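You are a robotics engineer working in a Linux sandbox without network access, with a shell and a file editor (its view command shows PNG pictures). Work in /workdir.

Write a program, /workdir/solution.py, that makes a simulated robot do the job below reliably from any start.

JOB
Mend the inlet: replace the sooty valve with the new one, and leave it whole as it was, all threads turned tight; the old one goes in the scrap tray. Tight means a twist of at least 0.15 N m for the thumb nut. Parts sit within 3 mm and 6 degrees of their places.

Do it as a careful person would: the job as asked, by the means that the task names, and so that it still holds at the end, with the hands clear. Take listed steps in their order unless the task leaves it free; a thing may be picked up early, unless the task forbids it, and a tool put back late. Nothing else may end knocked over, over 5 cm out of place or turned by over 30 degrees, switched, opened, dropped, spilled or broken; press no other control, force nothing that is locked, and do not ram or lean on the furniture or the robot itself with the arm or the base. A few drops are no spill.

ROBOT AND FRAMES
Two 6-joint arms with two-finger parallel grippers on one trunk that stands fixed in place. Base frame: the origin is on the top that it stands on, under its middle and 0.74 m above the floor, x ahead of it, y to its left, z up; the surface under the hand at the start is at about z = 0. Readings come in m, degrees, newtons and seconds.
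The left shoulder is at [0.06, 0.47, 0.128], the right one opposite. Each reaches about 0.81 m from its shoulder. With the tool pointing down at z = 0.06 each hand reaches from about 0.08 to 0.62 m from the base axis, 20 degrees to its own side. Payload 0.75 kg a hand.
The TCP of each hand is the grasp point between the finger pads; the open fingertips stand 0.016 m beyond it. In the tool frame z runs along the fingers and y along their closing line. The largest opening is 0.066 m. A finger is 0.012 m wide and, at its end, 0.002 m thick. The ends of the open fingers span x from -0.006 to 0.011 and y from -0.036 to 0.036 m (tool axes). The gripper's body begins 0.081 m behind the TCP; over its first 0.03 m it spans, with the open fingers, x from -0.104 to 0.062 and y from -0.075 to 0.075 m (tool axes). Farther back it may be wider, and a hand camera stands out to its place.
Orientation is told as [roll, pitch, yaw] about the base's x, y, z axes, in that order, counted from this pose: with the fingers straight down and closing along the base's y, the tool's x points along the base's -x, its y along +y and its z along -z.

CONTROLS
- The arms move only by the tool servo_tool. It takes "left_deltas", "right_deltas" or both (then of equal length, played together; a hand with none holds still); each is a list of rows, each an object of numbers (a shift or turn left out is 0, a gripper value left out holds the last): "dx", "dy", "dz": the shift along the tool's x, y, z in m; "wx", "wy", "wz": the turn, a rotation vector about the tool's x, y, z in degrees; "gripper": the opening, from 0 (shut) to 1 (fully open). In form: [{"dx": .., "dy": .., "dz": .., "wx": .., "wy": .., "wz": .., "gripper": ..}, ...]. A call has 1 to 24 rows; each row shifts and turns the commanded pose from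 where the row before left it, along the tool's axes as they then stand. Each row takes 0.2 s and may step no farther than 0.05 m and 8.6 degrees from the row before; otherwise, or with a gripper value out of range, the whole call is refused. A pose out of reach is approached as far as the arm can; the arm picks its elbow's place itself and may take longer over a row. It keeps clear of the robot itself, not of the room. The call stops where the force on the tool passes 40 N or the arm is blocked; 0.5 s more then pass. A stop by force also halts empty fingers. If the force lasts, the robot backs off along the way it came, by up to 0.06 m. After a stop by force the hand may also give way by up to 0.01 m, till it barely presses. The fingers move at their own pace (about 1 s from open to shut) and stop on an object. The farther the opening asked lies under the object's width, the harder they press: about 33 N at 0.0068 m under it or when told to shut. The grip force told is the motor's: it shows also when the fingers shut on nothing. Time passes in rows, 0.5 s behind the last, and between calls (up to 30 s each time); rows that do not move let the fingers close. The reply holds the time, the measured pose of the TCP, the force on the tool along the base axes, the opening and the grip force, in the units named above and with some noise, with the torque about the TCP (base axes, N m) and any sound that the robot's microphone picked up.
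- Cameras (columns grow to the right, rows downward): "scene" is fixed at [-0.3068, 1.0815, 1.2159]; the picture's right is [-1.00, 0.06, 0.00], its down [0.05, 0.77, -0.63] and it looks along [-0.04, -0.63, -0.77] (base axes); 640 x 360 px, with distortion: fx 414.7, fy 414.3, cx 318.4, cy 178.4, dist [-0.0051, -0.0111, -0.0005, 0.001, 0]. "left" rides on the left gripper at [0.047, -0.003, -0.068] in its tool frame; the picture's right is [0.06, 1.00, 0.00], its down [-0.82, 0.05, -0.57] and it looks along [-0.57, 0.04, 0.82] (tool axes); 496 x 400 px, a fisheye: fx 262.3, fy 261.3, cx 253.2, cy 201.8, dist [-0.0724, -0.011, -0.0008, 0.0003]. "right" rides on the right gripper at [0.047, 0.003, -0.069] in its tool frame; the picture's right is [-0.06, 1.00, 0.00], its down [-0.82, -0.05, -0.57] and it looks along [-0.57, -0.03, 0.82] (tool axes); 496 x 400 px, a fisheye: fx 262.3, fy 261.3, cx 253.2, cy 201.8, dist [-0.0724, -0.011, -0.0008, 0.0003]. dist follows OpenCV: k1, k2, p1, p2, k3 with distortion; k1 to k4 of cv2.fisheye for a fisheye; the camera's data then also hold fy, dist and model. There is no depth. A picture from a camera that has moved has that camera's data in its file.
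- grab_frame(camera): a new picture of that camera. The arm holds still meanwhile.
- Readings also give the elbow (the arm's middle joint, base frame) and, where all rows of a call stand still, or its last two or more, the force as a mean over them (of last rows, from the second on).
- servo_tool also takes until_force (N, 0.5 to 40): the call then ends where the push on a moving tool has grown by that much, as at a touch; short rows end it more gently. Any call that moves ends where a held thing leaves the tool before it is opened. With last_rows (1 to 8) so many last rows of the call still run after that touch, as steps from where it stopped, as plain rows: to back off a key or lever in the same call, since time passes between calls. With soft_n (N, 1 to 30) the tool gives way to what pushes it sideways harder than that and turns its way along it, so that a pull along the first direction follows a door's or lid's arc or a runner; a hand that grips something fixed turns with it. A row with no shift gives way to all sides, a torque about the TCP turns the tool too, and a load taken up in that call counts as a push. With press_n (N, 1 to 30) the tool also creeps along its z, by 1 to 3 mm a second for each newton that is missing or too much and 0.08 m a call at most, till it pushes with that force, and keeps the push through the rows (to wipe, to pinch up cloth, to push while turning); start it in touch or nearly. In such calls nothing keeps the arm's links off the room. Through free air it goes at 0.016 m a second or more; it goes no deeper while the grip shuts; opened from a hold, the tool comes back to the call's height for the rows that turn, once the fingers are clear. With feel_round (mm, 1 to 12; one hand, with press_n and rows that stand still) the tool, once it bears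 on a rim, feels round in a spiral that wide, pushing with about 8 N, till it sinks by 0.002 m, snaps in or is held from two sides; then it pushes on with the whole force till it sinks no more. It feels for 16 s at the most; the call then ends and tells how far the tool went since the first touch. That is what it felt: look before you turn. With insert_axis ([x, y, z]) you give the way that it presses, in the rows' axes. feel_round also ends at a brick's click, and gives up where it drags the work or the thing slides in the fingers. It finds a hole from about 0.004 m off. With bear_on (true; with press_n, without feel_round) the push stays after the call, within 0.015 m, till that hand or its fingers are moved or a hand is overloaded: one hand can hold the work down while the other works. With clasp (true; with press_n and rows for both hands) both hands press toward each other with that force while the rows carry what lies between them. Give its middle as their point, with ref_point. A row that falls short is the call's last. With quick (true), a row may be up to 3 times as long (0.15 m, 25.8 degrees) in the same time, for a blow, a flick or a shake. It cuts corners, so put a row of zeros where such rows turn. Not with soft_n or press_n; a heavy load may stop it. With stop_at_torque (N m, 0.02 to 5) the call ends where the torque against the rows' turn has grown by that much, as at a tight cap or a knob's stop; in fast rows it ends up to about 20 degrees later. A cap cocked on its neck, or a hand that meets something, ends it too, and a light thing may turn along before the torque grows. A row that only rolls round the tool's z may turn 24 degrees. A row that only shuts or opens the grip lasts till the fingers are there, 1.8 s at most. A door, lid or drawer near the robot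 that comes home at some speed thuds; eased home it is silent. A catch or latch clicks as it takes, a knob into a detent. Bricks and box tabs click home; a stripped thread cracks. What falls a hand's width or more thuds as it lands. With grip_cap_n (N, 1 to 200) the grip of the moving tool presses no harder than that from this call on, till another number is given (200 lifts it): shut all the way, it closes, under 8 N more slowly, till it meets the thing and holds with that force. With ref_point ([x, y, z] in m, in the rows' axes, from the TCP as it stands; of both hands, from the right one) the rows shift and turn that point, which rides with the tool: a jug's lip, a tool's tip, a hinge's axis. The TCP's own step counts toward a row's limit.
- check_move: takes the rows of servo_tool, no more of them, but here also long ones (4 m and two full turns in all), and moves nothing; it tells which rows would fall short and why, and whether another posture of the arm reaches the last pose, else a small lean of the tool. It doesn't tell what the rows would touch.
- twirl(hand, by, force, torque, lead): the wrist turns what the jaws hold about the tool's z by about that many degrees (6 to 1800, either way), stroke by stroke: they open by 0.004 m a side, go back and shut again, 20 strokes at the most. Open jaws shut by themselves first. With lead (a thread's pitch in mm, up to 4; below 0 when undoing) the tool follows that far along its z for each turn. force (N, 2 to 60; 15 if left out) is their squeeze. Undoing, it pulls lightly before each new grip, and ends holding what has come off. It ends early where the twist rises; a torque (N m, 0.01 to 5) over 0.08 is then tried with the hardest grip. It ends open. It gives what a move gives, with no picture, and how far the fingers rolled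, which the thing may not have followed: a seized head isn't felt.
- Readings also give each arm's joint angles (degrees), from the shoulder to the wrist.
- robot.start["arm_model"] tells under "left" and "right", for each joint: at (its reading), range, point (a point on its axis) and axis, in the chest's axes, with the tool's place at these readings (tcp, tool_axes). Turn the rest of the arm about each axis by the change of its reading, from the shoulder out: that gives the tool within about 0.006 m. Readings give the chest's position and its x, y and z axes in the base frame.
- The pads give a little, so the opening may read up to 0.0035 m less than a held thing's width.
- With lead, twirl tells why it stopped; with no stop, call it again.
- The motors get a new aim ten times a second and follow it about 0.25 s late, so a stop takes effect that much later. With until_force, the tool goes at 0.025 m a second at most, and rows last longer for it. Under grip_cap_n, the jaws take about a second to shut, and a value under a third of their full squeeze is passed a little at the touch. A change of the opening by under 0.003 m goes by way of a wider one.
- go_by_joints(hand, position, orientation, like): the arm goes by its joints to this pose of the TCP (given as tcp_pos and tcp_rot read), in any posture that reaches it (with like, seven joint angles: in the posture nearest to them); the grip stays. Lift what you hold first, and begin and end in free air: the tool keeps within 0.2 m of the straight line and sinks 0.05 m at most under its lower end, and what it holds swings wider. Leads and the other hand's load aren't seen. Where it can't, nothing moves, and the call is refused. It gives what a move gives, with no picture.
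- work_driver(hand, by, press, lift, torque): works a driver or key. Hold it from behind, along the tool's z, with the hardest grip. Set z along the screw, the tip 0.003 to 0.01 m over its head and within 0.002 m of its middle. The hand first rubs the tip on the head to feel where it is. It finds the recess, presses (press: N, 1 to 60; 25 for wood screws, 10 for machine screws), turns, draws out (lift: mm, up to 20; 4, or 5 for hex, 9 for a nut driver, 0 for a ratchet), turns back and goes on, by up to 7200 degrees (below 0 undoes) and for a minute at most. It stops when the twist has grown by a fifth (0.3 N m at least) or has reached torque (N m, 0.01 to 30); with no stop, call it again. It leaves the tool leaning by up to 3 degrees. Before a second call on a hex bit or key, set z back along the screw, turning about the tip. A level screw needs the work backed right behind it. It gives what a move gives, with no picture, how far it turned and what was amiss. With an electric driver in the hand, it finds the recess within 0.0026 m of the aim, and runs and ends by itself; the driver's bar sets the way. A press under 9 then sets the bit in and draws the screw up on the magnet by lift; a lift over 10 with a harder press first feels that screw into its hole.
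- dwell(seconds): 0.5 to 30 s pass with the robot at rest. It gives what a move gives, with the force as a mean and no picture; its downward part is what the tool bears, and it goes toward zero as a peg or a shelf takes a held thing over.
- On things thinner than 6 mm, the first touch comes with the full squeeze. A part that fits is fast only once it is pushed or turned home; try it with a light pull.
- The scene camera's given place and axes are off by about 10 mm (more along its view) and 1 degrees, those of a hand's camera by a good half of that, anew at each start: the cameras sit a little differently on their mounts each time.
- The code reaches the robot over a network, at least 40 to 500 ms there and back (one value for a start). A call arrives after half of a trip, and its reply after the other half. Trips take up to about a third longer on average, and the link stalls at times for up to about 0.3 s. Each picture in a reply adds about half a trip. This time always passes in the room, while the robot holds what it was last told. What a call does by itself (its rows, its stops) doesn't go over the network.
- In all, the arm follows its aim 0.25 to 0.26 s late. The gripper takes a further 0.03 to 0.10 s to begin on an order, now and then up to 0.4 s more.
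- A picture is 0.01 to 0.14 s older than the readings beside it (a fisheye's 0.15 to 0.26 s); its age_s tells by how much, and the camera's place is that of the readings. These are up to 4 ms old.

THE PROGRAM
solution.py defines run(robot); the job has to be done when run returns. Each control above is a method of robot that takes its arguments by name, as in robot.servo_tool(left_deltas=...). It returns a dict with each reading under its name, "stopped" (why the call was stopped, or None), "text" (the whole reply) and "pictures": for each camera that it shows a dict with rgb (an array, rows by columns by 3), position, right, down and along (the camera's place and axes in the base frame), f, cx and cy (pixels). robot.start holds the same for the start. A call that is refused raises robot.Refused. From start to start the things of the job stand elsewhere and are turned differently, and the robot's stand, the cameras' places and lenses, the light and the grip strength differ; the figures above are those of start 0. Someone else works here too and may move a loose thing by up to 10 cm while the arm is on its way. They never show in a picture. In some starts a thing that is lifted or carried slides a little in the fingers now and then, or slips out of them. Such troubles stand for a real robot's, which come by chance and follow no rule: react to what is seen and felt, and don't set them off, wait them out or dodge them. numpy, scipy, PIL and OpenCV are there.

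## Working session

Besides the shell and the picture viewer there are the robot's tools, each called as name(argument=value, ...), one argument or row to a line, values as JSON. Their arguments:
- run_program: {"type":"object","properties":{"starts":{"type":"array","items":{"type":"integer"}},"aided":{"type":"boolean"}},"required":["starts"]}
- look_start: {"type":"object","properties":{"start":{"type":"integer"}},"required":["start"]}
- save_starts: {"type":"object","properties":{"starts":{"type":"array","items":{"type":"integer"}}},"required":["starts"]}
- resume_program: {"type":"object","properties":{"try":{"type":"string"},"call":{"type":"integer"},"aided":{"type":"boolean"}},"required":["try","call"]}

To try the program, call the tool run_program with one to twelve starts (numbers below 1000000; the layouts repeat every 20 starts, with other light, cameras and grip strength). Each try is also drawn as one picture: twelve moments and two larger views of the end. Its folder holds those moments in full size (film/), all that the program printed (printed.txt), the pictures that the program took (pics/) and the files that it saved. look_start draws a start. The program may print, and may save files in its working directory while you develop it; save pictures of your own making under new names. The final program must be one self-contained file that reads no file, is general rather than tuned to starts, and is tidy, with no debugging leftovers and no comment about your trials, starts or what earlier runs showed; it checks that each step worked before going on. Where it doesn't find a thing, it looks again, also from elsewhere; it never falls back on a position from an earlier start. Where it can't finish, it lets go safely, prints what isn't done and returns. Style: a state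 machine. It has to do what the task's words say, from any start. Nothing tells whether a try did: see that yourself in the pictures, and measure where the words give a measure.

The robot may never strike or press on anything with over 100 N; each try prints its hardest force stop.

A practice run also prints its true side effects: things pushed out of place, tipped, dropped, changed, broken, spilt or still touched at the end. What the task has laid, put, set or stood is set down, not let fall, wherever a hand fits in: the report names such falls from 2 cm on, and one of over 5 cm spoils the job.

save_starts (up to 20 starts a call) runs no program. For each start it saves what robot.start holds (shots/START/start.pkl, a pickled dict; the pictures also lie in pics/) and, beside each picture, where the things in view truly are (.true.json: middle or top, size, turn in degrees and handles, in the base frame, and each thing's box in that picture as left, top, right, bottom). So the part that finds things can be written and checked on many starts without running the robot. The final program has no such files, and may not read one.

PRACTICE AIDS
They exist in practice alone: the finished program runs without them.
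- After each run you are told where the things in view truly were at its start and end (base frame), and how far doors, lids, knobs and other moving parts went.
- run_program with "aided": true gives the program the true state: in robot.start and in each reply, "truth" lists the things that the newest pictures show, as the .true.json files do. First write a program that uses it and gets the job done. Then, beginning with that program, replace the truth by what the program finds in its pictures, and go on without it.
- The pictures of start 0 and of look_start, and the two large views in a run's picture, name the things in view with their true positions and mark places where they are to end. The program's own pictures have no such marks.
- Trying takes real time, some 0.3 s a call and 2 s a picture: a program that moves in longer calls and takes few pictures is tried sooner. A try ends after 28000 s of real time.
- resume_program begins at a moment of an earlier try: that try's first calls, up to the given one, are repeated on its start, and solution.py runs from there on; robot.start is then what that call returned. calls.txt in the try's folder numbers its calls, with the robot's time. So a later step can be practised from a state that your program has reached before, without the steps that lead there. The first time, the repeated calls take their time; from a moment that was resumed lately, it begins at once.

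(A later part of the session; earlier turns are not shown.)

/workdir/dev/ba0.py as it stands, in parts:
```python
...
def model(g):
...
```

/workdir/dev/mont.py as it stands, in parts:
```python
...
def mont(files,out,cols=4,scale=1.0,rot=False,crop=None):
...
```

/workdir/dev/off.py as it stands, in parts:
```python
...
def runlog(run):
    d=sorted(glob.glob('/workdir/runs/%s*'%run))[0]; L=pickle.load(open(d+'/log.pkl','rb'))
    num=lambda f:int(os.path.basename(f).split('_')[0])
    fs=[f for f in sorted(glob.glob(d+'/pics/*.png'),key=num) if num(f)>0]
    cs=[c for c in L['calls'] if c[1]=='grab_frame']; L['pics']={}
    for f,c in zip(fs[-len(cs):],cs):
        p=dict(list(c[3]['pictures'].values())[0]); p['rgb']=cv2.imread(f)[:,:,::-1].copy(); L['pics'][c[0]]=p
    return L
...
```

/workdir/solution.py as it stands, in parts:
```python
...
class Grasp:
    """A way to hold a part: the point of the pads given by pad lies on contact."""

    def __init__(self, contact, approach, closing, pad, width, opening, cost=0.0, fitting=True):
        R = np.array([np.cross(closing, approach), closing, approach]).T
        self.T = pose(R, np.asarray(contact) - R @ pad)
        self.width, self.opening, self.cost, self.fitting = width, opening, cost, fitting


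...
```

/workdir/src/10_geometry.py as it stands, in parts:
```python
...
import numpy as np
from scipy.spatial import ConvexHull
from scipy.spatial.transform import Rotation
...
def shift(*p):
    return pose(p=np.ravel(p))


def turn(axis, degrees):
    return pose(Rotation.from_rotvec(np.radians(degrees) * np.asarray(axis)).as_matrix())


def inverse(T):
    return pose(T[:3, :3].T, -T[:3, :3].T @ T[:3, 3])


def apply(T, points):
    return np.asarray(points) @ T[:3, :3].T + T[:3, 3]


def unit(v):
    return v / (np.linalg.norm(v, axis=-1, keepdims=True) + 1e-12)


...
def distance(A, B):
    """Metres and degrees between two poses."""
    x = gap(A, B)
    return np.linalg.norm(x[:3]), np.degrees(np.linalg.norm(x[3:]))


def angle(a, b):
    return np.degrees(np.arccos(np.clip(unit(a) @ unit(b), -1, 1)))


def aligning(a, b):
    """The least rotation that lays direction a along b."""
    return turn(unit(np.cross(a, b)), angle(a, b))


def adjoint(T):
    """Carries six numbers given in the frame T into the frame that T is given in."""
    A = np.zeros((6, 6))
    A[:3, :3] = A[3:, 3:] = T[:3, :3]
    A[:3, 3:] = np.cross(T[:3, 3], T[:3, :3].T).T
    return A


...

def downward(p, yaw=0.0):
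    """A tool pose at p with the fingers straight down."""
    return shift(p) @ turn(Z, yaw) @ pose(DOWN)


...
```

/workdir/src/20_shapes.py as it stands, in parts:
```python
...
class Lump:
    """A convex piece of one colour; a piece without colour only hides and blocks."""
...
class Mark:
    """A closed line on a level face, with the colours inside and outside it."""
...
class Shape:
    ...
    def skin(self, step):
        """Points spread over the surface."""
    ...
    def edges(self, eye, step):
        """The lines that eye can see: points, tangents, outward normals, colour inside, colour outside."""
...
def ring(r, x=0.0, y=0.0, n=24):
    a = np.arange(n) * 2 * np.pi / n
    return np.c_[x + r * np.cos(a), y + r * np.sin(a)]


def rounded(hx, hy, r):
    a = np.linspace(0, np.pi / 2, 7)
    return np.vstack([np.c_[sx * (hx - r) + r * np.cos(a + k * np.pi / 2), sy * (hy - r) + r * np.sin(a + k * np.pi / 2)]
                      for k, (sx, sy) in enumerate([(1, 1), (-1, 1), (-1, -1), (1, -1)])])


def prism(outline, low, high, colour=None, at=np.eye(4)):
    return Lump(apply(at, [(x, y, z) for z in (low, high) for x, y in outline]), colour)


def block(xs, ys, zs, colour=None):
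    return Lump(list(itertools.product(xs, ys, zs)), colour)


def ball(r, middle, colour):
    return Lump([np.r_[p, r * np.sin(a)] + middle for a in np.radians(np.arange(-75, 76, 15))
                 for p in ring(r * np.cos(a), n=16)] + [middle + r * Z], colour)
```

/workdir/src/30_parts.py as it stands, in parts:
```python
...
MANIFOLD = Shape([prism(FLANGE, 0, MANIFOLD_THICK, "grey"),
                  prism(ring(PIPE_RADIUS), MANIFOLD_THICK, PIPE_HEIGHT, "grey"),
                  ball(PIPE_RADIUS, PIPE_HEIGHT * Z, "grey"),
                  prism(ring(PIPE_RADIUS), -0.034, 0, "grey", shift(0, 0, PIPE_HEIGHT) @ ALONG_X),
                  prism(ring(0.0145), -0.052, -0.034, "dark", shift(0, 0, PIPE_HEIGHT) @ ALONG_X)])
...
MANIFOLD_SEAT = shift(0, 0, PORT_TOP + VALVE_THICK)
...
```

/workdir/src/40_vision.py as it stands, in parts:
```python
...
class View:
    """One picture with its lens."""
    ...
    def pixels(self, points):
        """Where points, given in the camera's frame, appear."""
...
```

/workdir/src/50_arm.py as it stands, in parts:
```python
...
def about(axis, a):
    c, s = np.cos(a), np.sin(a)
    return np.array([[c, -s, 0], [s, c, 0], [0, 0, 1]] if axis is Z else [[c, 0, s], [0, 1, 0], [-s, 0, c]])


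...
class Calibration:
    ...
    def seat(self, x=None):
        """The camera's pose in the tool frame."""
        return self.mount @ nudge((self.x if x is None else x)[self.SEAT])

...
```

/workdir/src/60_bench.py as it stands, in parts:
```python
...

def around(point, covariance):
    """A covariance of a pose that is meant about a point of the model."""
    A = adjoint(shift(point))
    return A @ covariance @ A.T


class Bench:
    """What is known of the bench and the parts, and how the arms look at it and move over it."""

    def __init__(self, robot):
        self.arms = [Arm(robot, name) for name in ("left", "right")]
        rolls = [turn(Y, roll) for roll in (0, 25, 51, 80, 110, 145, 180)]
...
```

View /workdir/start0/pics/000_scene.png

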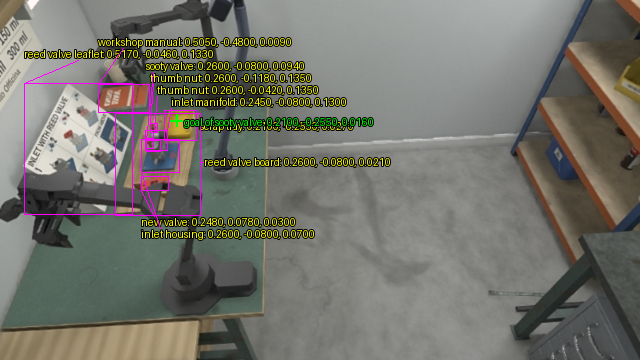

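```bash
cd /workdir && ls runs/00[2-6]*/pics | head -120 | tr '\n' ' '; ls tmp | head -80 | tr '\n' ' '; python3 dev/show.py 009 4 6 13 16 -c 2 -s 1.6 -n
```

```text
runs/002_start0/pics: 000_left.json 000_left.png 000_right.json 000_right.png 000_scene.json 000_scene.png 004_right.json 004_right.png 006_right.json 006_right.png 009_right.json 009_right.png 011_right.json 011_right.png 013_right.json 013_right.png 015_right.json 015_right.png 017_right.json 017_right.png 020_right.json 020_right.png 022_right.json 022_right.png 024_right.json 024_right.png 026_right.json 026_right.png 029_right.json 029_right.png 031_right.json 031_right.png 033_right.json 033_right.png 036_right.json 036_right.png 038_right.json 038_right.png 040_right.json 040_right.png 043_right.json 043_right.png 045_right.json 045_right.png 047_right.json 047_right.png 049_right.json 049_right.png  runs/003_start0/pics: 000_left.json 000_left.png 000_right.json 000_right.png 000_scene.json 000_scene.png 002_right.json 002_right.png 004_right.json 004_right.png 006_right.json 006_right.png 008_right.json 008_right.png 011_right.json 011_right.png 013_right.json 013_right.png 015_right.json 015_right.png 017_right.json 017_right.png 020_right.json 020_right.png 022_right.json 022_right.png 024_right.json 024_right.png 026_right.json 026_right.png 028_right.json 028_right.png 031_right.json 031_right.png 033_right.json 033_right.png 035_right.json 035_right.png 037_right.json 037_right.png 040_right.json 040_right.png 042_right.json 042_right.png 044_right.json 044_right.png 046_right.json 046_right.png 049_right.json 049_right.png 051_right.json 051_right.png 053_right.json 053_right.png 055_right.json 055_right.png 057_right.json 057_right.png 060_right.json 060_right.png 062_right.json 062_right.png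 064_right.json 064_right.png 066_right.json 066_right.png 069_right.json 069_right.png 071_right.json a.png b.png cal3.pkl fing.pkl h0.png h1.png h2.png h3.png m.png m2.png sc0.png sc1.png 
```

View /workdir/tmp/m.png

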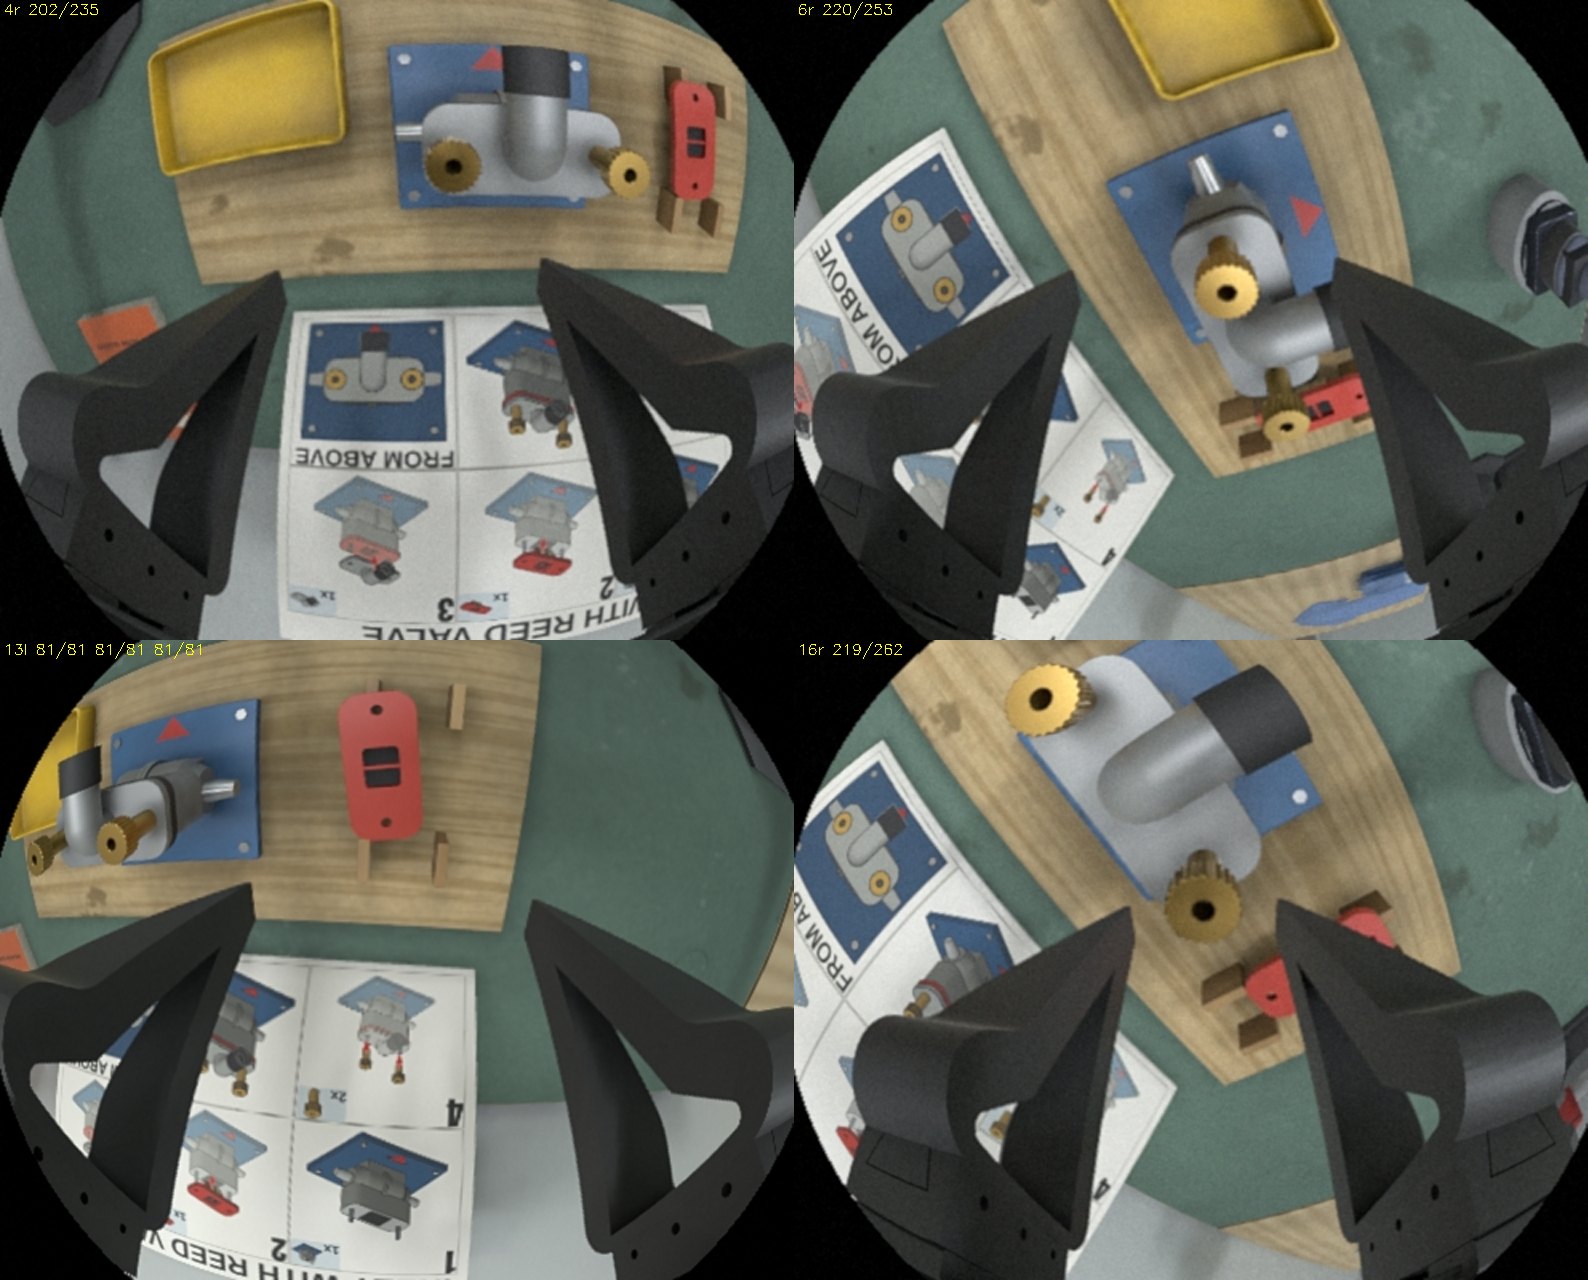

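```bash
cd /workdir
tail -12 runs/009_start0/notes.txt; python3 - <<'E'
import sys; sys.path.insert(0,'dev')
from off import *
L=runlog('009')
ims=[]
for n in (4,6,9,11,13,16,80,146,154):
    F=[f for f in L['fits'] if f['id'] and f['id'][0]==n]
    if not F: continue
    f=F[0]; v=View(L['pics'][n])
    c=v.pixels(apply(f['T'],[-0.01,0,0.125])); s=4; h=62 if n<16 else 100; s=250/h
    im=cv2.resize(v.rgb[:,:,::-1].astype(np.uint8),None,fx=s,fy=s,interpolation=cv2.INTER_CUBIC)
    for l in MANIFOLD.edges(apply(inverse(f['T']@MANIFOLD_SEAT),[0,0,0]),0.012):
        for a in v.pixels(apply(f['T']@MANIFOLD_SEAT,l[0])): cv2.circle(im,tuple(((a+.5)*s-.5).round().astype(int)),1,(255,0,255),-1)
    im=cv2.copyMakeBorder(im,300,300,300,300,0); x,y=(c*s).astype(int)+300
    ims.append(im[y-250:y+250,x-250:x+250].copy())
mont(ims,'tmp/m.png',3)
E
```

```text
136 look r 120/166 corr [ 1.53  0.61 -0.03  0.12 -0.06  0.8 ] at [ 0.    -0.041  0.171]
136   fit right nut 45/55 moved [-1.62 -1.55  0.62 -0.51 -0.51 -0.15] tilt 1
139 look r 0/0 corr [0. 0. 0. 0. 0. 0.] at [-0.163 -0.21   0.05 ]
139   fit right nut 46/55 moved [ 0.37  0.39 -0.44 -0.25 -0.61 -0.34] tilt 1
141 set down right nut [ 0.43  1.3   1.31  0.38 -0.18 -0.32]
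144 look r 0/0 corr [0. 0. 0. 0. 0. 0.] at [-0.165 -0.21   0.07 ]
144   fit right nut 41/52 moved [ 0.18 -0.07  1.2   0.02  0.16 -0.61] tilt 0
144 lies right nut [ 0.61  1.23  1.2   0.4  -0.02 -0.93]
144 == lift_manifold
147 look r 140/190 corr [-1.98 -0.07 -0.11 -0.17 -0.06  0.32] at [-0.009  0.001  0.174]
154 look r 91/95 corr [-0.35  0.3  -0.98  0.06  0.03 -0.04] at [-0.004 -0.001  0.163]
154   fit manifold 86/128 moved [-0.32 -0.06 -0.13  0.12  0.23  0.03] tilt 0
```

View /workdir/tmp/m.png

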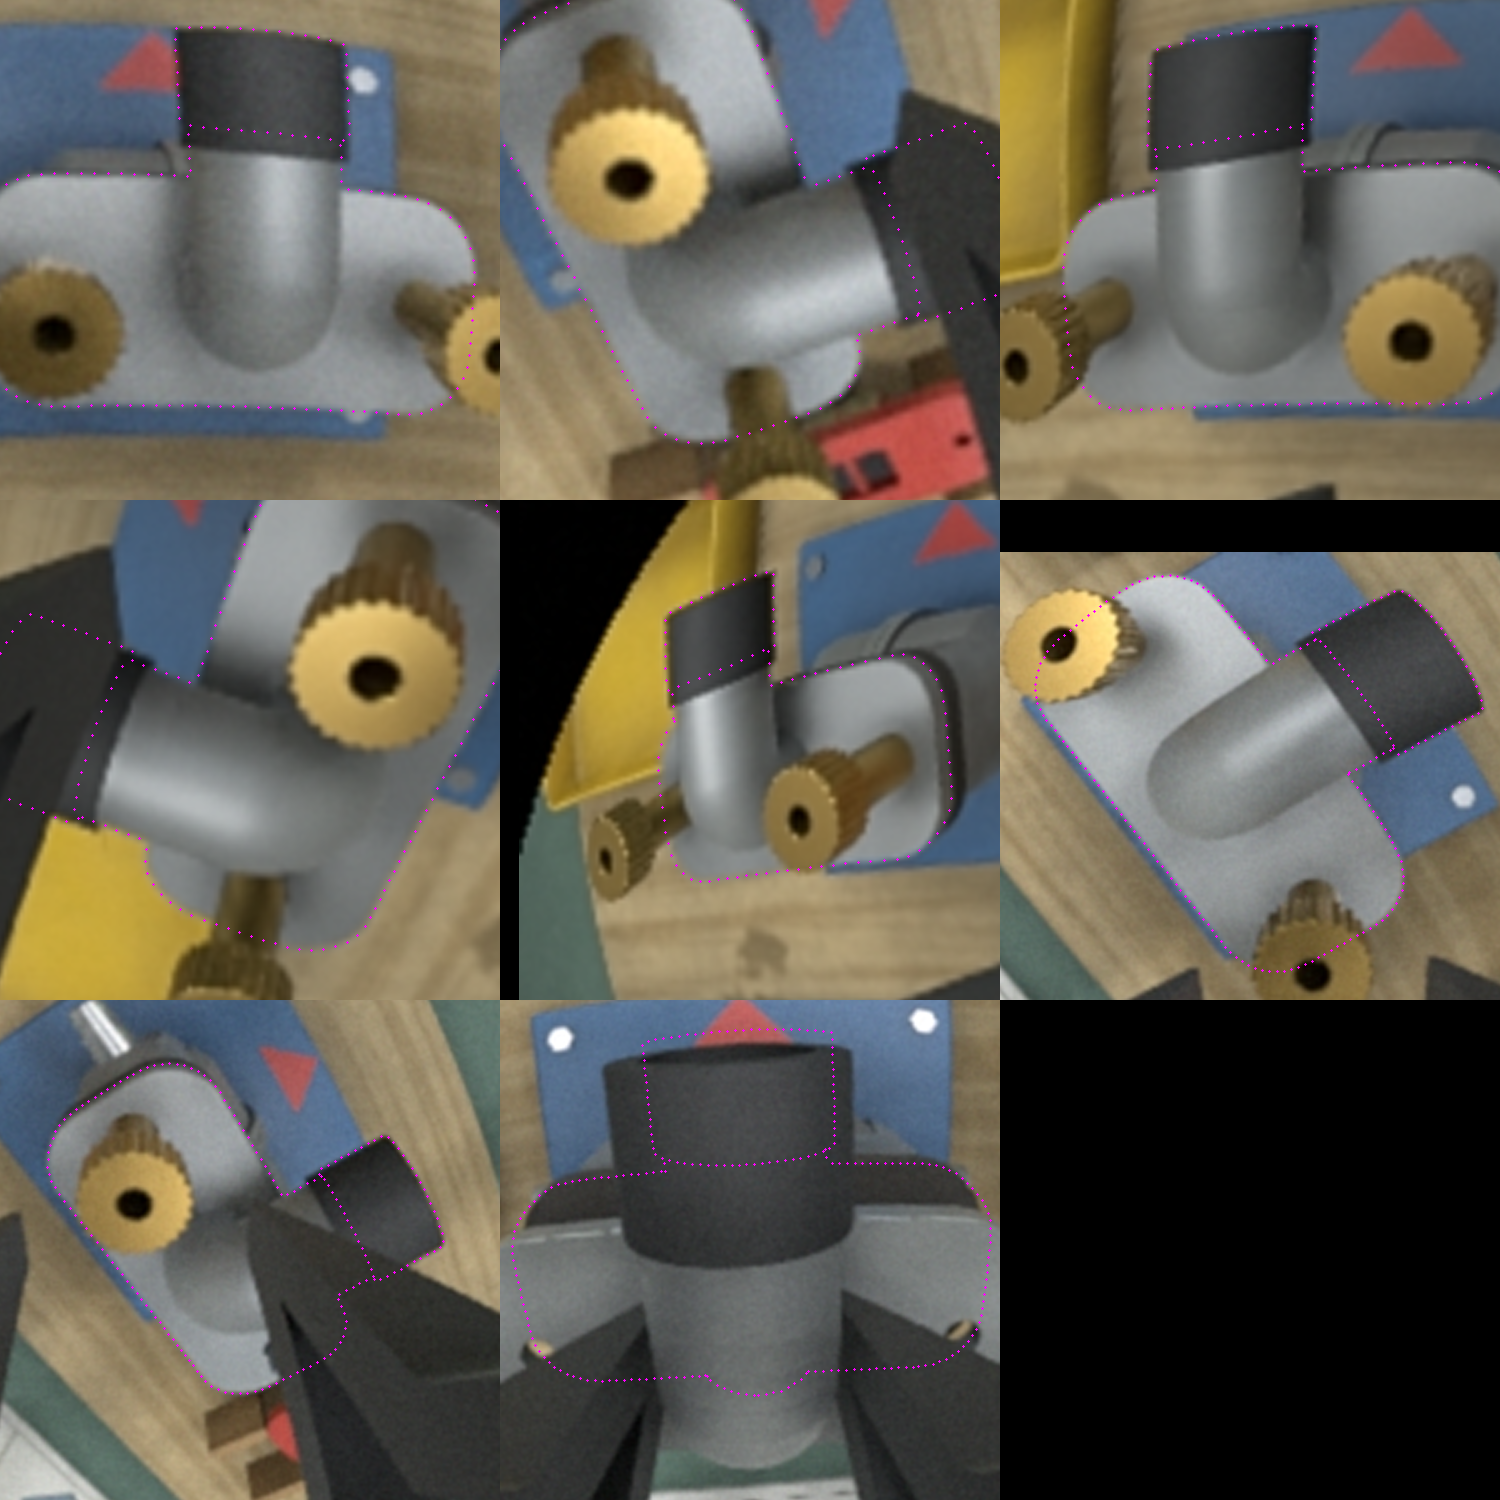

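```bash
cd /workdir && cat >> dev/off.py <<'E'
def wire(im,v,T,pts,s,col=(255,0,255),closed=True):
    pts=np.asarray(pts,float)
    if closed: pts=np.vstack([pts,pts[:1]])
    q=np.vstack([np.linspace(a,b,8) for a,b in zip(pts,pts[1:])])
    cv2.polylines(im,[(((v.pixels(apply(T,q))+.5)*s-.5)*8).round().astype(np.int32)],False,col,1,cv2.LINE_AA,shift=3)
def zoom(v,s): return cv2.resize(np.clip(v.rgb[:,:,::-1],0,255).astype(np.uint8),None,fx=s,fy=s,interpolation=cv2.INTER_CUBIC)
def crop(im,c,h):
    im=cv2.copyMakeBorder(im,2*h,2*h,2*h,2*h,0); x,y=np.clip(np.asarray(c).astype(int)+2*h,h,np.array(im.shape[1::-1])-h); return im[y-h:y+h,x-h:x+h].copy()
def benchfit(L,n): return [f for f in L['fits'] if f['id'] and f['id'][0]==n][0]['T']
E
python3 - <<'E'
import sys; sys.path.insert(0,'dev')
from off import *
L=runlog('009')
ims=[]
for n,c,s in ((13,(0,.18,.04),3),(9,(0,.18,.04),3),(4,(0,.18,.04),4),(4,(-.05,-.175,.04),3),(6,(-.05,-.175,.04),3),(80,(-.05,-.175,.04),3)):
    v=View(L['pics'][n]); T=benchfit(L,n); im=zoom(v,s)
    for x in (-.055,.055):
        for y in (.16,.2):
            wire(im,v,T,[(x+a*.01,y+b*.003,.042) for a,b in ((1,1),(1,-1),(-1,-1),(-1,1))],s)
    wire(im,v,T,np.c_[rounded(.055,.075,.008)+(-.05,-.175),np.full(28,.042)],s)
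    wire(im,v,T,np.c_[rounded(.12,.26,.001),np.full(28,.012)],s,(255,255,0))
    ims.append(crop(im,v.pixels(apply(T,c))*s,260))
mont(ims,'tmp/m.png',3)
E
cat shots/0/pics/000_scene.true.json | head -c 1800
```

```text
{"time_s": 0.0, "things": [{"name": "new valve", "centre": [0.248, 0.078, 0.03], "size": [0.1, 0.046, 0.033], "yaw": -173.0, "tilt": 5, "foot_top_z": [0.009, 0.051], "box": [141, 176, 168, 190]}, {"name": "inlet manifold", "centre": [0.245, -0.08, 0.13], "size": [0.1, 0.075, 0.039], "yaw": -90.0, "tilt": 0, "foot_top_z": [0.111, 0.149], "box": [145, 130, 167, 150]}, {"name": "thumb nut", "centre": [0.26, -0.042, 0.135], "size": [0.022, 0.022, 0.036], "yaw": -90.0, "tilt": 0, "foot_top_z": [0.117, 0.153], "box": [145, 138, 153, 148]}, {"name": "thumb nut", "centre": [0.26, -0.118, 0.135], "size": [0.022, 0.022, 0.036], "yaw": -90.0, "tilt": 0, "foot_top_z": [0.117, 0.153], "box": [150, 123, 157, 132]}, {"name": "sooty valve", "centre": [0.26, -0.08, 0.094], "size": [0.1, 0.046, 0.033], "yaw": -90.0, "tilt": 0, "foot_top_z": [0.078, 0.111], "box": [146, 140, 160, 151]}, {"name": "scrap tray", "top": [0.21, -0.255, 0.016], "size": [0.144, 0.104], "yaw": -90.0}, {"name": "scrap tray", "centre": [0.21, -0.255, 0.027], "size": [0.15, 0.11, 0.03], "yaw": -90.0, "tilt": 0, "foot_top_z": [0.012, 0.042], "box": [164, 110, 196, 140]}, {"name": "inlet housing", "centre": [0.26, -0.08, 0.07], "size": [0.14, 0.124, 0.115], "yaw": -90.0, "tilt": 0, "foot_top_z": [0.012, 0.127], "box": [141, 139, 179, 172]}, {"name": "reed valve board", "centre": [0.26, -0.08, 0.021], "size": [0.52, 0.24, 0.042], "yaw": -90.0, "tilt": 0, "foot_top_z": [0.0, 0.042], "box": [115, 113, 200, 215]}, {"name": "reed valve leaflet", "centre": [0.517, -0.046, 0.133], "size": [0.42, 0.193, 0.265],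 "yaw": -91.0, "tilt": 0, "foot_top_z": [0.0, 0.265], "box": [24, 83, 132, 214]}, {"name": "workshop manual", "centre": [0.505, -0.48, 0.009], "size": [0.15, 0.21, 0.018], "yaw": -84.0, "tilt": 0, "foot_top_z": [0.0, 0.
```

View /workdir/tmp/m.png

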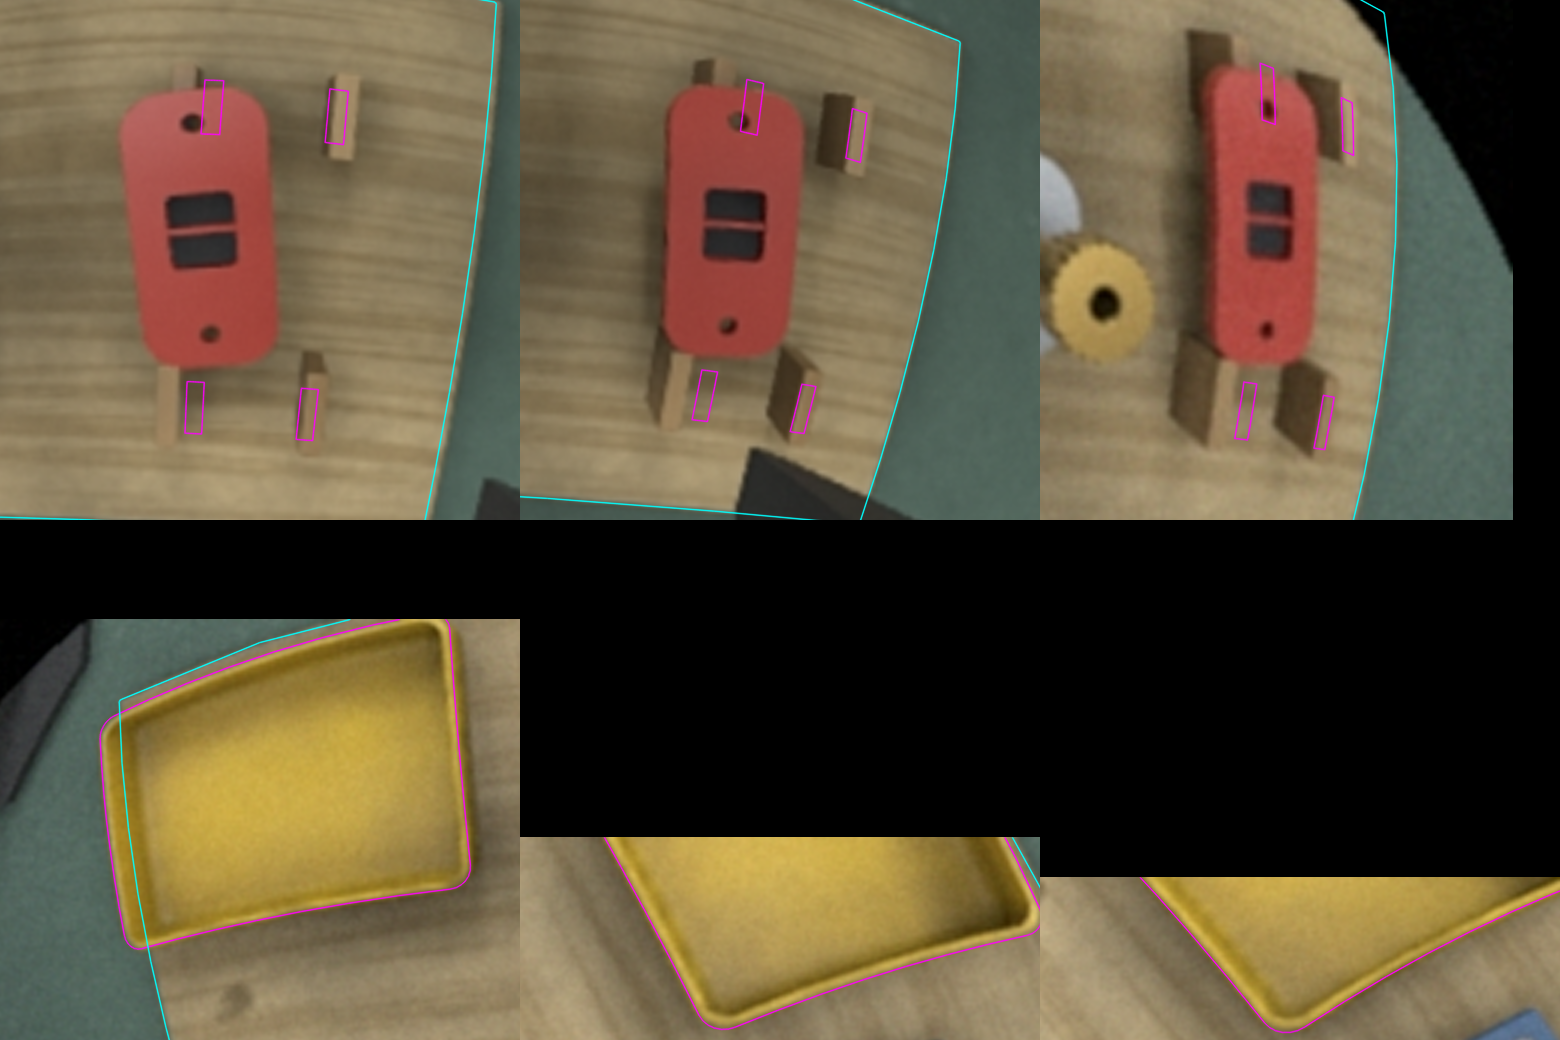

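```bash
cd /workdir && cp -r src tmp/src_ctx2 && python3 - <<'E'
import re
# ---- shapes: drop ball
s=open('src/20_shapes.py').read()
s=s[:s.index('def ball(')].rstrip()+'\n'
open('src/20_shapes.py','w').write(s)
s=open('src/10_geometry.py').read()
s=s.replace('from scipy.spatial import ConvexHull','from scipy.linalg import block_diag\nfrom scipy.spatial import ConvexHull')
s=s.replace('''    return turn(unit(np.cross(a, b)), angle(a, b))''','''    axis = np.cross(a, b)
    return turn(unit(axis if np.linalg.norm(axis) > 1e-6 else np.cross(a, (0.6, 0.8, 0.1))), angle(a, b))''')
s=s.replace('''def downward(''','''def around(point, covariance):
    """A covariance of a pose that is meant about a point of the model."""
    A = adjoint(shift(point))
    return A @ covariance @ A.T


def raised(T, height):
    return shift(0, 0, height) @ T


def downward(''')
open('src/10_geometry.py','w').write(s)
E
cat > src/30_parts.py <<'E'
# ------------------------------------------------------------------ the parts
# The bench frame has its origin on the table under the housing as it first stands, y along the studs
# and x against the red arrow. A part's frame has its origin in the face that it is seated on.

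STUD_Y = 0.038
BOARD, PLATE, TRAY = (0.12, 0.26), (0.062, 0.07), (0.055, 0.075)
BOARD_TOP, PLATE_TOP, PORT_TOP, STUD_TOP, TRAY_FLOOR = 0.012, 0.021, 0.104, 0.127, 0.004
VALVE_THICK, MANIFOLD_THICK = 0.007, 0.006
FLANGE = rounded(0.023, 0.050, 0.014)
NUT_HEIGHT, NUT_HEAD = 0.036, 0.012
PIPE_HEIGHT, PIPE_RADIUS, PIPE_BEND = 0.024, 0.013, 0.018
ALONG_Y, ALONG_X = turn(X, -90), turn(Y, 90)

HOUSING = Shape(
    [prism(rounded(*PLATE, 0.002), BOARD_TOP, PLATE_TOP, "blue"),
     prism(rounded(0.019, 0.048, 0.012), 0.05, PORT_TOP),
     block((-0.024, 0.024), (-0.03, 0.03), (PLATE_TOP, 0.05)),
     prism(ring(0.031, n=12), -0.042, 0.042, at=shift(0, 0, 0.053) @ ALONG_Y),
     prism(ring(0.008, n=8), -0.07, 0.07, at=shift(0, 0, 0.053) @ ALONG_Y)]
    + [prism(ring(0.003, 0, y, 8), PORT_TOP, STUD_TOP) for y in (-STUD_Y, STUD_Y)],
    [Mark(np.array([(-0.060, 0), (-0.042, -0.016), (-0.042, 0.016)]), PLATE_TOP, "red", "blue", step=0.004)])


def stud_holes(z, colour):
    return [Mark(ring(0.0035, 0, y), z, None, colour) for y in (-STUD_Y, STUD_Y)]


def valve_shape(colour, marks=()):
    cage = [(s * w, y, z) for s in (-1, 1) for y in (-0.014, 0.014) for w, z in ((0.012, 0), (0.002, -0.026))]
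    return Shape([prism(FLANGE, 0, VALVE_THICK, colour), Lump(cage)], marks)


def tray_shape():
    rim = rounded(*TRAY, 0.008)
    walls = [rim[side * rim[:, k] > TRAY[k] - 0.0035] for k in (0, 1) for side in (-1, 1)]
    return Shape([prism(rim, 0, TRAY_FLOOR, "yellow")] + [prism(wall, 0, 0.03, "yellow") for wall in walls])


NEW_VALVE, SOOTY_VALVE, SCRAP_TRAY = valve_shape("red", stud_holes(VALVE_THICK, "red")), valve_shape("dark"), tray_shape()
MANIFOLD = Shape(
    [prism(FLANGE, 0, MANIFOLD_THICK, "grey"),
     Lump(np.vstack([apply(shift(-PIPE_BEND, 0, MANIFOLD_THICK) @ turn(Y, -a), np.c_[ring(PIPE_RADIUS, PIPE_BEND, n=20), np.zeros(20)])
                     for a in range(0, 91, 15)]), "grey"),
     prism(ring(PIPE_RADIUS), -0.030, -PIPE_BEND, "grey", shift(0, 0, PIPE_HEIGHT) @ ALONG_X),
     prism(ring(0.0145), -0.052, -0.030, "dark", shift(0, 0, PIPE_HEIGHT) @ ALONG_X)],
    stud_holes(MANIFOLD_THICK, "grey"))
NUT = Shape([prism(ring(0.0108), NUT_HEIGHT - NUT_HEAD, NUT_HEIGHT, "brass"),
             prism(ring(0.006), 0, NUT_HEIGHT - NUT_HEAD, "brass")],
            [Mark(ring(0.0032), NUT_HEIGHT, None, "brass", step=0.001)])

VALVE_SEAT = shift(0, 0, PORT_TOP)
MANIFOLD_SEAT = raised(VALVE_SEAT, VALVE_THICK)
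NUT_SEATS = [shift(0, y, MANIFOLD_THICK) @ MANIFOLD_SEAT for y in (STUD_Y, -STUD_Y)]

GROUND = Shape([block((-0.6, 0.6), (-0.8, 0.8), (-0.1, 0)), prism(rounded(*BOARD, 0.002), 0, BOARD_TOP)])
POSTS = Shape([block((x - 0.015, x + 0.015), (y - 0.004, y + 0.004), (0, 0.042)) for x in (-0.055, 0.055) for y in (0.149, 0.201)])
LEAFLET = Shape([Lump([(x, y, z) for y in (-0.32, 0.32) for x, z in ((0.132, 0), (0.265, 0.27), (0.4, 0.27), (0.4, 0))])])
MAST = Shape([prism(ring(0.048, n=10), 0, 0.08), prism(ring(0.035, n=10), 0, 0.8)])

# The finger on the tool's +y side, with y counted from half the opening.
FINGER_LINES = [((0.00905, -0.00063, 0.01425), (0.0007, -0.00075, 0.01399), (0, -1, 1), 6),
                ((-0.0011, -0.00049, 0.01297), (-0.02366, 0.00581, -0.04888), (-1, -1, 0), 20),
                ((0.00936, 0.00164, 0.01302), (0.0183, 0.02157, -0.03223), (1, 1, 0.5), 20)]
FINGER = Shape([Lump([(x, y, 0.015) for x in (0.0003, 0.0092) for y in (-0.0006, 0.0012)]
                     + [(x, y, -0.05) for x in (-0.0245, 0.022) for y in (0.006, 0.029)]),
                prism(ring(0.014, n=10), 0.007, 0.03, at=shift(0.017, 0, -0.053) @ ALONG_Y),
                block((-0.03, 0.022), (0.007, 0.035), (-0.081, -0.05))])
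# Hand and wrist behind the fingers, with a margin.
HAND = Shape([block((-0.109, 0.067), (-0.08, 0.08), (-0.14, -0.076)),
              block((0.025, 0.07), (-0.025, 0.025), (-0.08, -0.058)),
              prism(ring(0.06, n=8), -0.25, -0.14)])
HAND_SKIN, FINGER_SKIN = HAND.skin(0.014), np.vstack([FINGER.skin(0.006), FINGER.lumps[0].corners])


def finger_poses(width):
    return [pose(np.diag([1.0, side, 1.0]), (0, side * width / 2, 0)) for side in (1, -1)]


def hand_shapes(tool, width):
    return [(HAND, tool)] + [(FINGER, tool @ F) for F in finger_poses(width)]


class Grasp:
    """A way to hold a part: the point of the pads given by pad lies on contact.

    With a fitting grasp the part can be put on its seat.
    """

    def __init__(self, contact, approach, closing, pad, width, opening, cost=0.0, fitting=False):
        R = np.array([np.cross(closing, approach), closing, approach]).T
        self.contact, self.T = np.asarray(contact), pose(R, np.asarray(contact) - R @ pad)
        self.width, self.opening, self.cost, self.fitting = width, opening, cost, fitting


def turned(direction, axis, degrees):
    return turn(axis, degrees)[:3, :3] @ direction


def flange_grasps(thick, leans):
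    """Grasps across the width of a flange near its ends, and pinches of its corners."""
    grasps = []
    for end, side in itertools.product((1, -1), repeat=2):
        grasps += [Grasp((0, 0.028 * end, thick / 2), turned(-Z, X, -lean * end), side * X, (0.004, 0, 0.008), 0.046, 0.06, 1.5)
                   for lean in leans]
        grasps += [Grasp((0.014 * edge, 0.031 * end, thick / 2), turned(-edge * X, Z, lean * end * edge), side * Z,
                         (0.004, 0, 0.008), thick, 0.022, 1.0 + abs(lean - 20) / 50)
                   for edge in (1, -1) for lean in (-20, 0, 20, 40, 60)]
    return grasps


VALVE_GRASPS = flange_grasps(VALVE_THICK, (45, 90, 135, 160, 180)) + [
    Grasp((0, y, VALVE_THICK / 2), turned(-Z, X, lean), side * X, (0.004, 0, 0.008), 0.046, 0.06, abs(lean) / 20 + abs(y) * 60, True)
    for y in (0, -0.012, 0.012) for lean in (0, -12, 12, -22, 22, -32, 32) for side in (1, -1)]
MANIFOLD_GRASPS = flange_grasps(MANIFOLD_THICK, (90, 135, 180)) + [
    Grasp((-0.012, 0, PIPE_HEIGHT - 0.002), turned(-Z, Y, lean), side * Y, (0.003, 0, 0.004), 0.026, 0.042, abs(lean) / 10, True)
    for lean in (0, -15, 15) for side in (1, -1)]
NUT_GRASPS = [Grasp((0, 0, 0.03), -Z, turned(Y, Z, yaw), (0, 0, 0.001), 0.022, 0.036, 0, True) for yaw in range(0, 360, 30)] + [
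    Grasp((0, 0, 0.008), turned(turned(Z, Y, lean), Z, yaw), turned(side * Y, Z, yaw), (0.004, 0, 0.0105), 0.012, 0.026, 1.5)
    for yaw in range(0, 360, 30) for lean in (10, 50, 75) for side in (1, -1)]


class Table:
    pose = np.eye(4)


class Part:
    """A loose part, carried by the table, the housing or an arm.

    lying lists the directions of the part that may point down when it lies about.
    """

    def __init__(self, name, shape, colour, grasps, symmetry, lying):
        self.name, self.shape, self.colour, self.grasps = name, shape, colour, grasps
        self.lying = [aligning(np.asarray(down, float), -Z) for down in lying]
        self.twins = [turn(Z, 360 * k / symmetry) for k in range(symmetry)]
        self.skin = shape.skin(0.006)
        self.carrier, self.offset, self.grasp, self.lost = Table, np.eye(4), None, True

    @property
    def place(self):
        return self.carrier.pose @ self.offset

    def put(self, carrier, place):
        self.carrier, self.offset, self.lost = carrier, inverse(carrier.pose) @ place, False

    def nearest_twin(self, place, like):
        return min((place @ twin for twin in self.twins), key=lambda T: distance(T, like)[1])

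    def resting(self, R, p, height):
        """The pose turned by R in which the part rests at p on ground of that height."""
        corners = apply(R, self.shape.corners)
        middle = (corners.min(0) + corners.max(0)) / 2
        return shift(*(np.asarray(p)[:2] - middle[:2]), height - corners[:, 2].min()) @ R
E
python3 - <<'E'
import sys,glob
for f in ['src/10_geometry.py','src/20_shapes.py','src/30_parts.py']: exec(open(f).read())
np.set_printoptions(precision=2,suppress=True)
for name,shape,coms in (('valve',NEW_VALVE,[(0,0,0.001)]),('man',MANIFOLD,[(-.012,0,.013),(-.006,0,.008),(-.016,0,.017)]),('nut',NUT,[(0,0,.0235),(0,0,.018)])):
  for c in coms:
    P=np.unique(ConvexHull(shape.corners).equations.round(5),axis=0); c=np.array(c); out=[]
    for p in P:
        f=c-(p[:3]@c+p[3])*p[:3]
        if (P[:,:3]@f+P[:,3]).max()<2e-5 and all(angle(p[:3],o)>10 for o in out): out.append(p[:3])
    print(name,c,[(tuple(o.round(2).tolist()),round(-1000*(o@c+P[(P[:,:3]==o).all(1)][0,3]))) for o in out if o[1]>-1e-3 and (name!='nut' or o[1]<.2)])
E
```

```text
valve [0. 0. 0.] [((-1.0, 0.0, -0.0), 23), ((-0.78, -0.0, -0.63), 19), ((-0.0, 0.0, -1.0), 27), ((-0.0, -0.0, 1.0), 6), ((0.0, 0.59, -0.81), 30), ((-0.0, 1.0, 0.0), 50), ((0.78, 0.0, -0.63), 19), ((1.0, -0.0, 0.0), 23)]
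man [-0.01  0.    0.01] [((-1.0, 0.0, -0.0), 40), ((-0.66, 0.75, 0.1), 38), ((0.0, 0.0, -1.0), 13), ((0.12, 0.5, 0.86), 22), ((0.36, 0.36, 0.86), 21), ((0.38, 0.16, 0.91), 22), ((0.6, 0.16, 0.79), 21), ((0.75, 0.0, 0.66), 22)]
man [-0.01  0.    0.01] [((0.0, 0.0, -1.0), 8), ((0.75, 0.0, 0.66), 21)]
man [-0.02  0.    0.02] [((-1.0, 0.0, -0.0), 36), ((-0.72, 0.69, -0.09), 35), ((0.0, 0.0, -1.0), 17), ((0.12, 0.5, 0.86), 19), ((0.14, 0.16, 0.98), 19), ((0.38, 0.16, 0.91), 20)]
nut [0.   0.   0.02] [((-0.97, 0.13, -0.19), 10), ((-0.0, 0.0, -1.0), 24), ((0.0, -0.0, 1.0), 12), ((0.97, 0.13, -0.19), 10)]
nut [0.   0.   0.02] [((-0.97, 0.13, -0.19), 9), ((-0.0, 0.0, -1.0), 18), ((0.0, -0.0, 1.0), 18), ((0.97, 0.13, -0.19), 9)]
```

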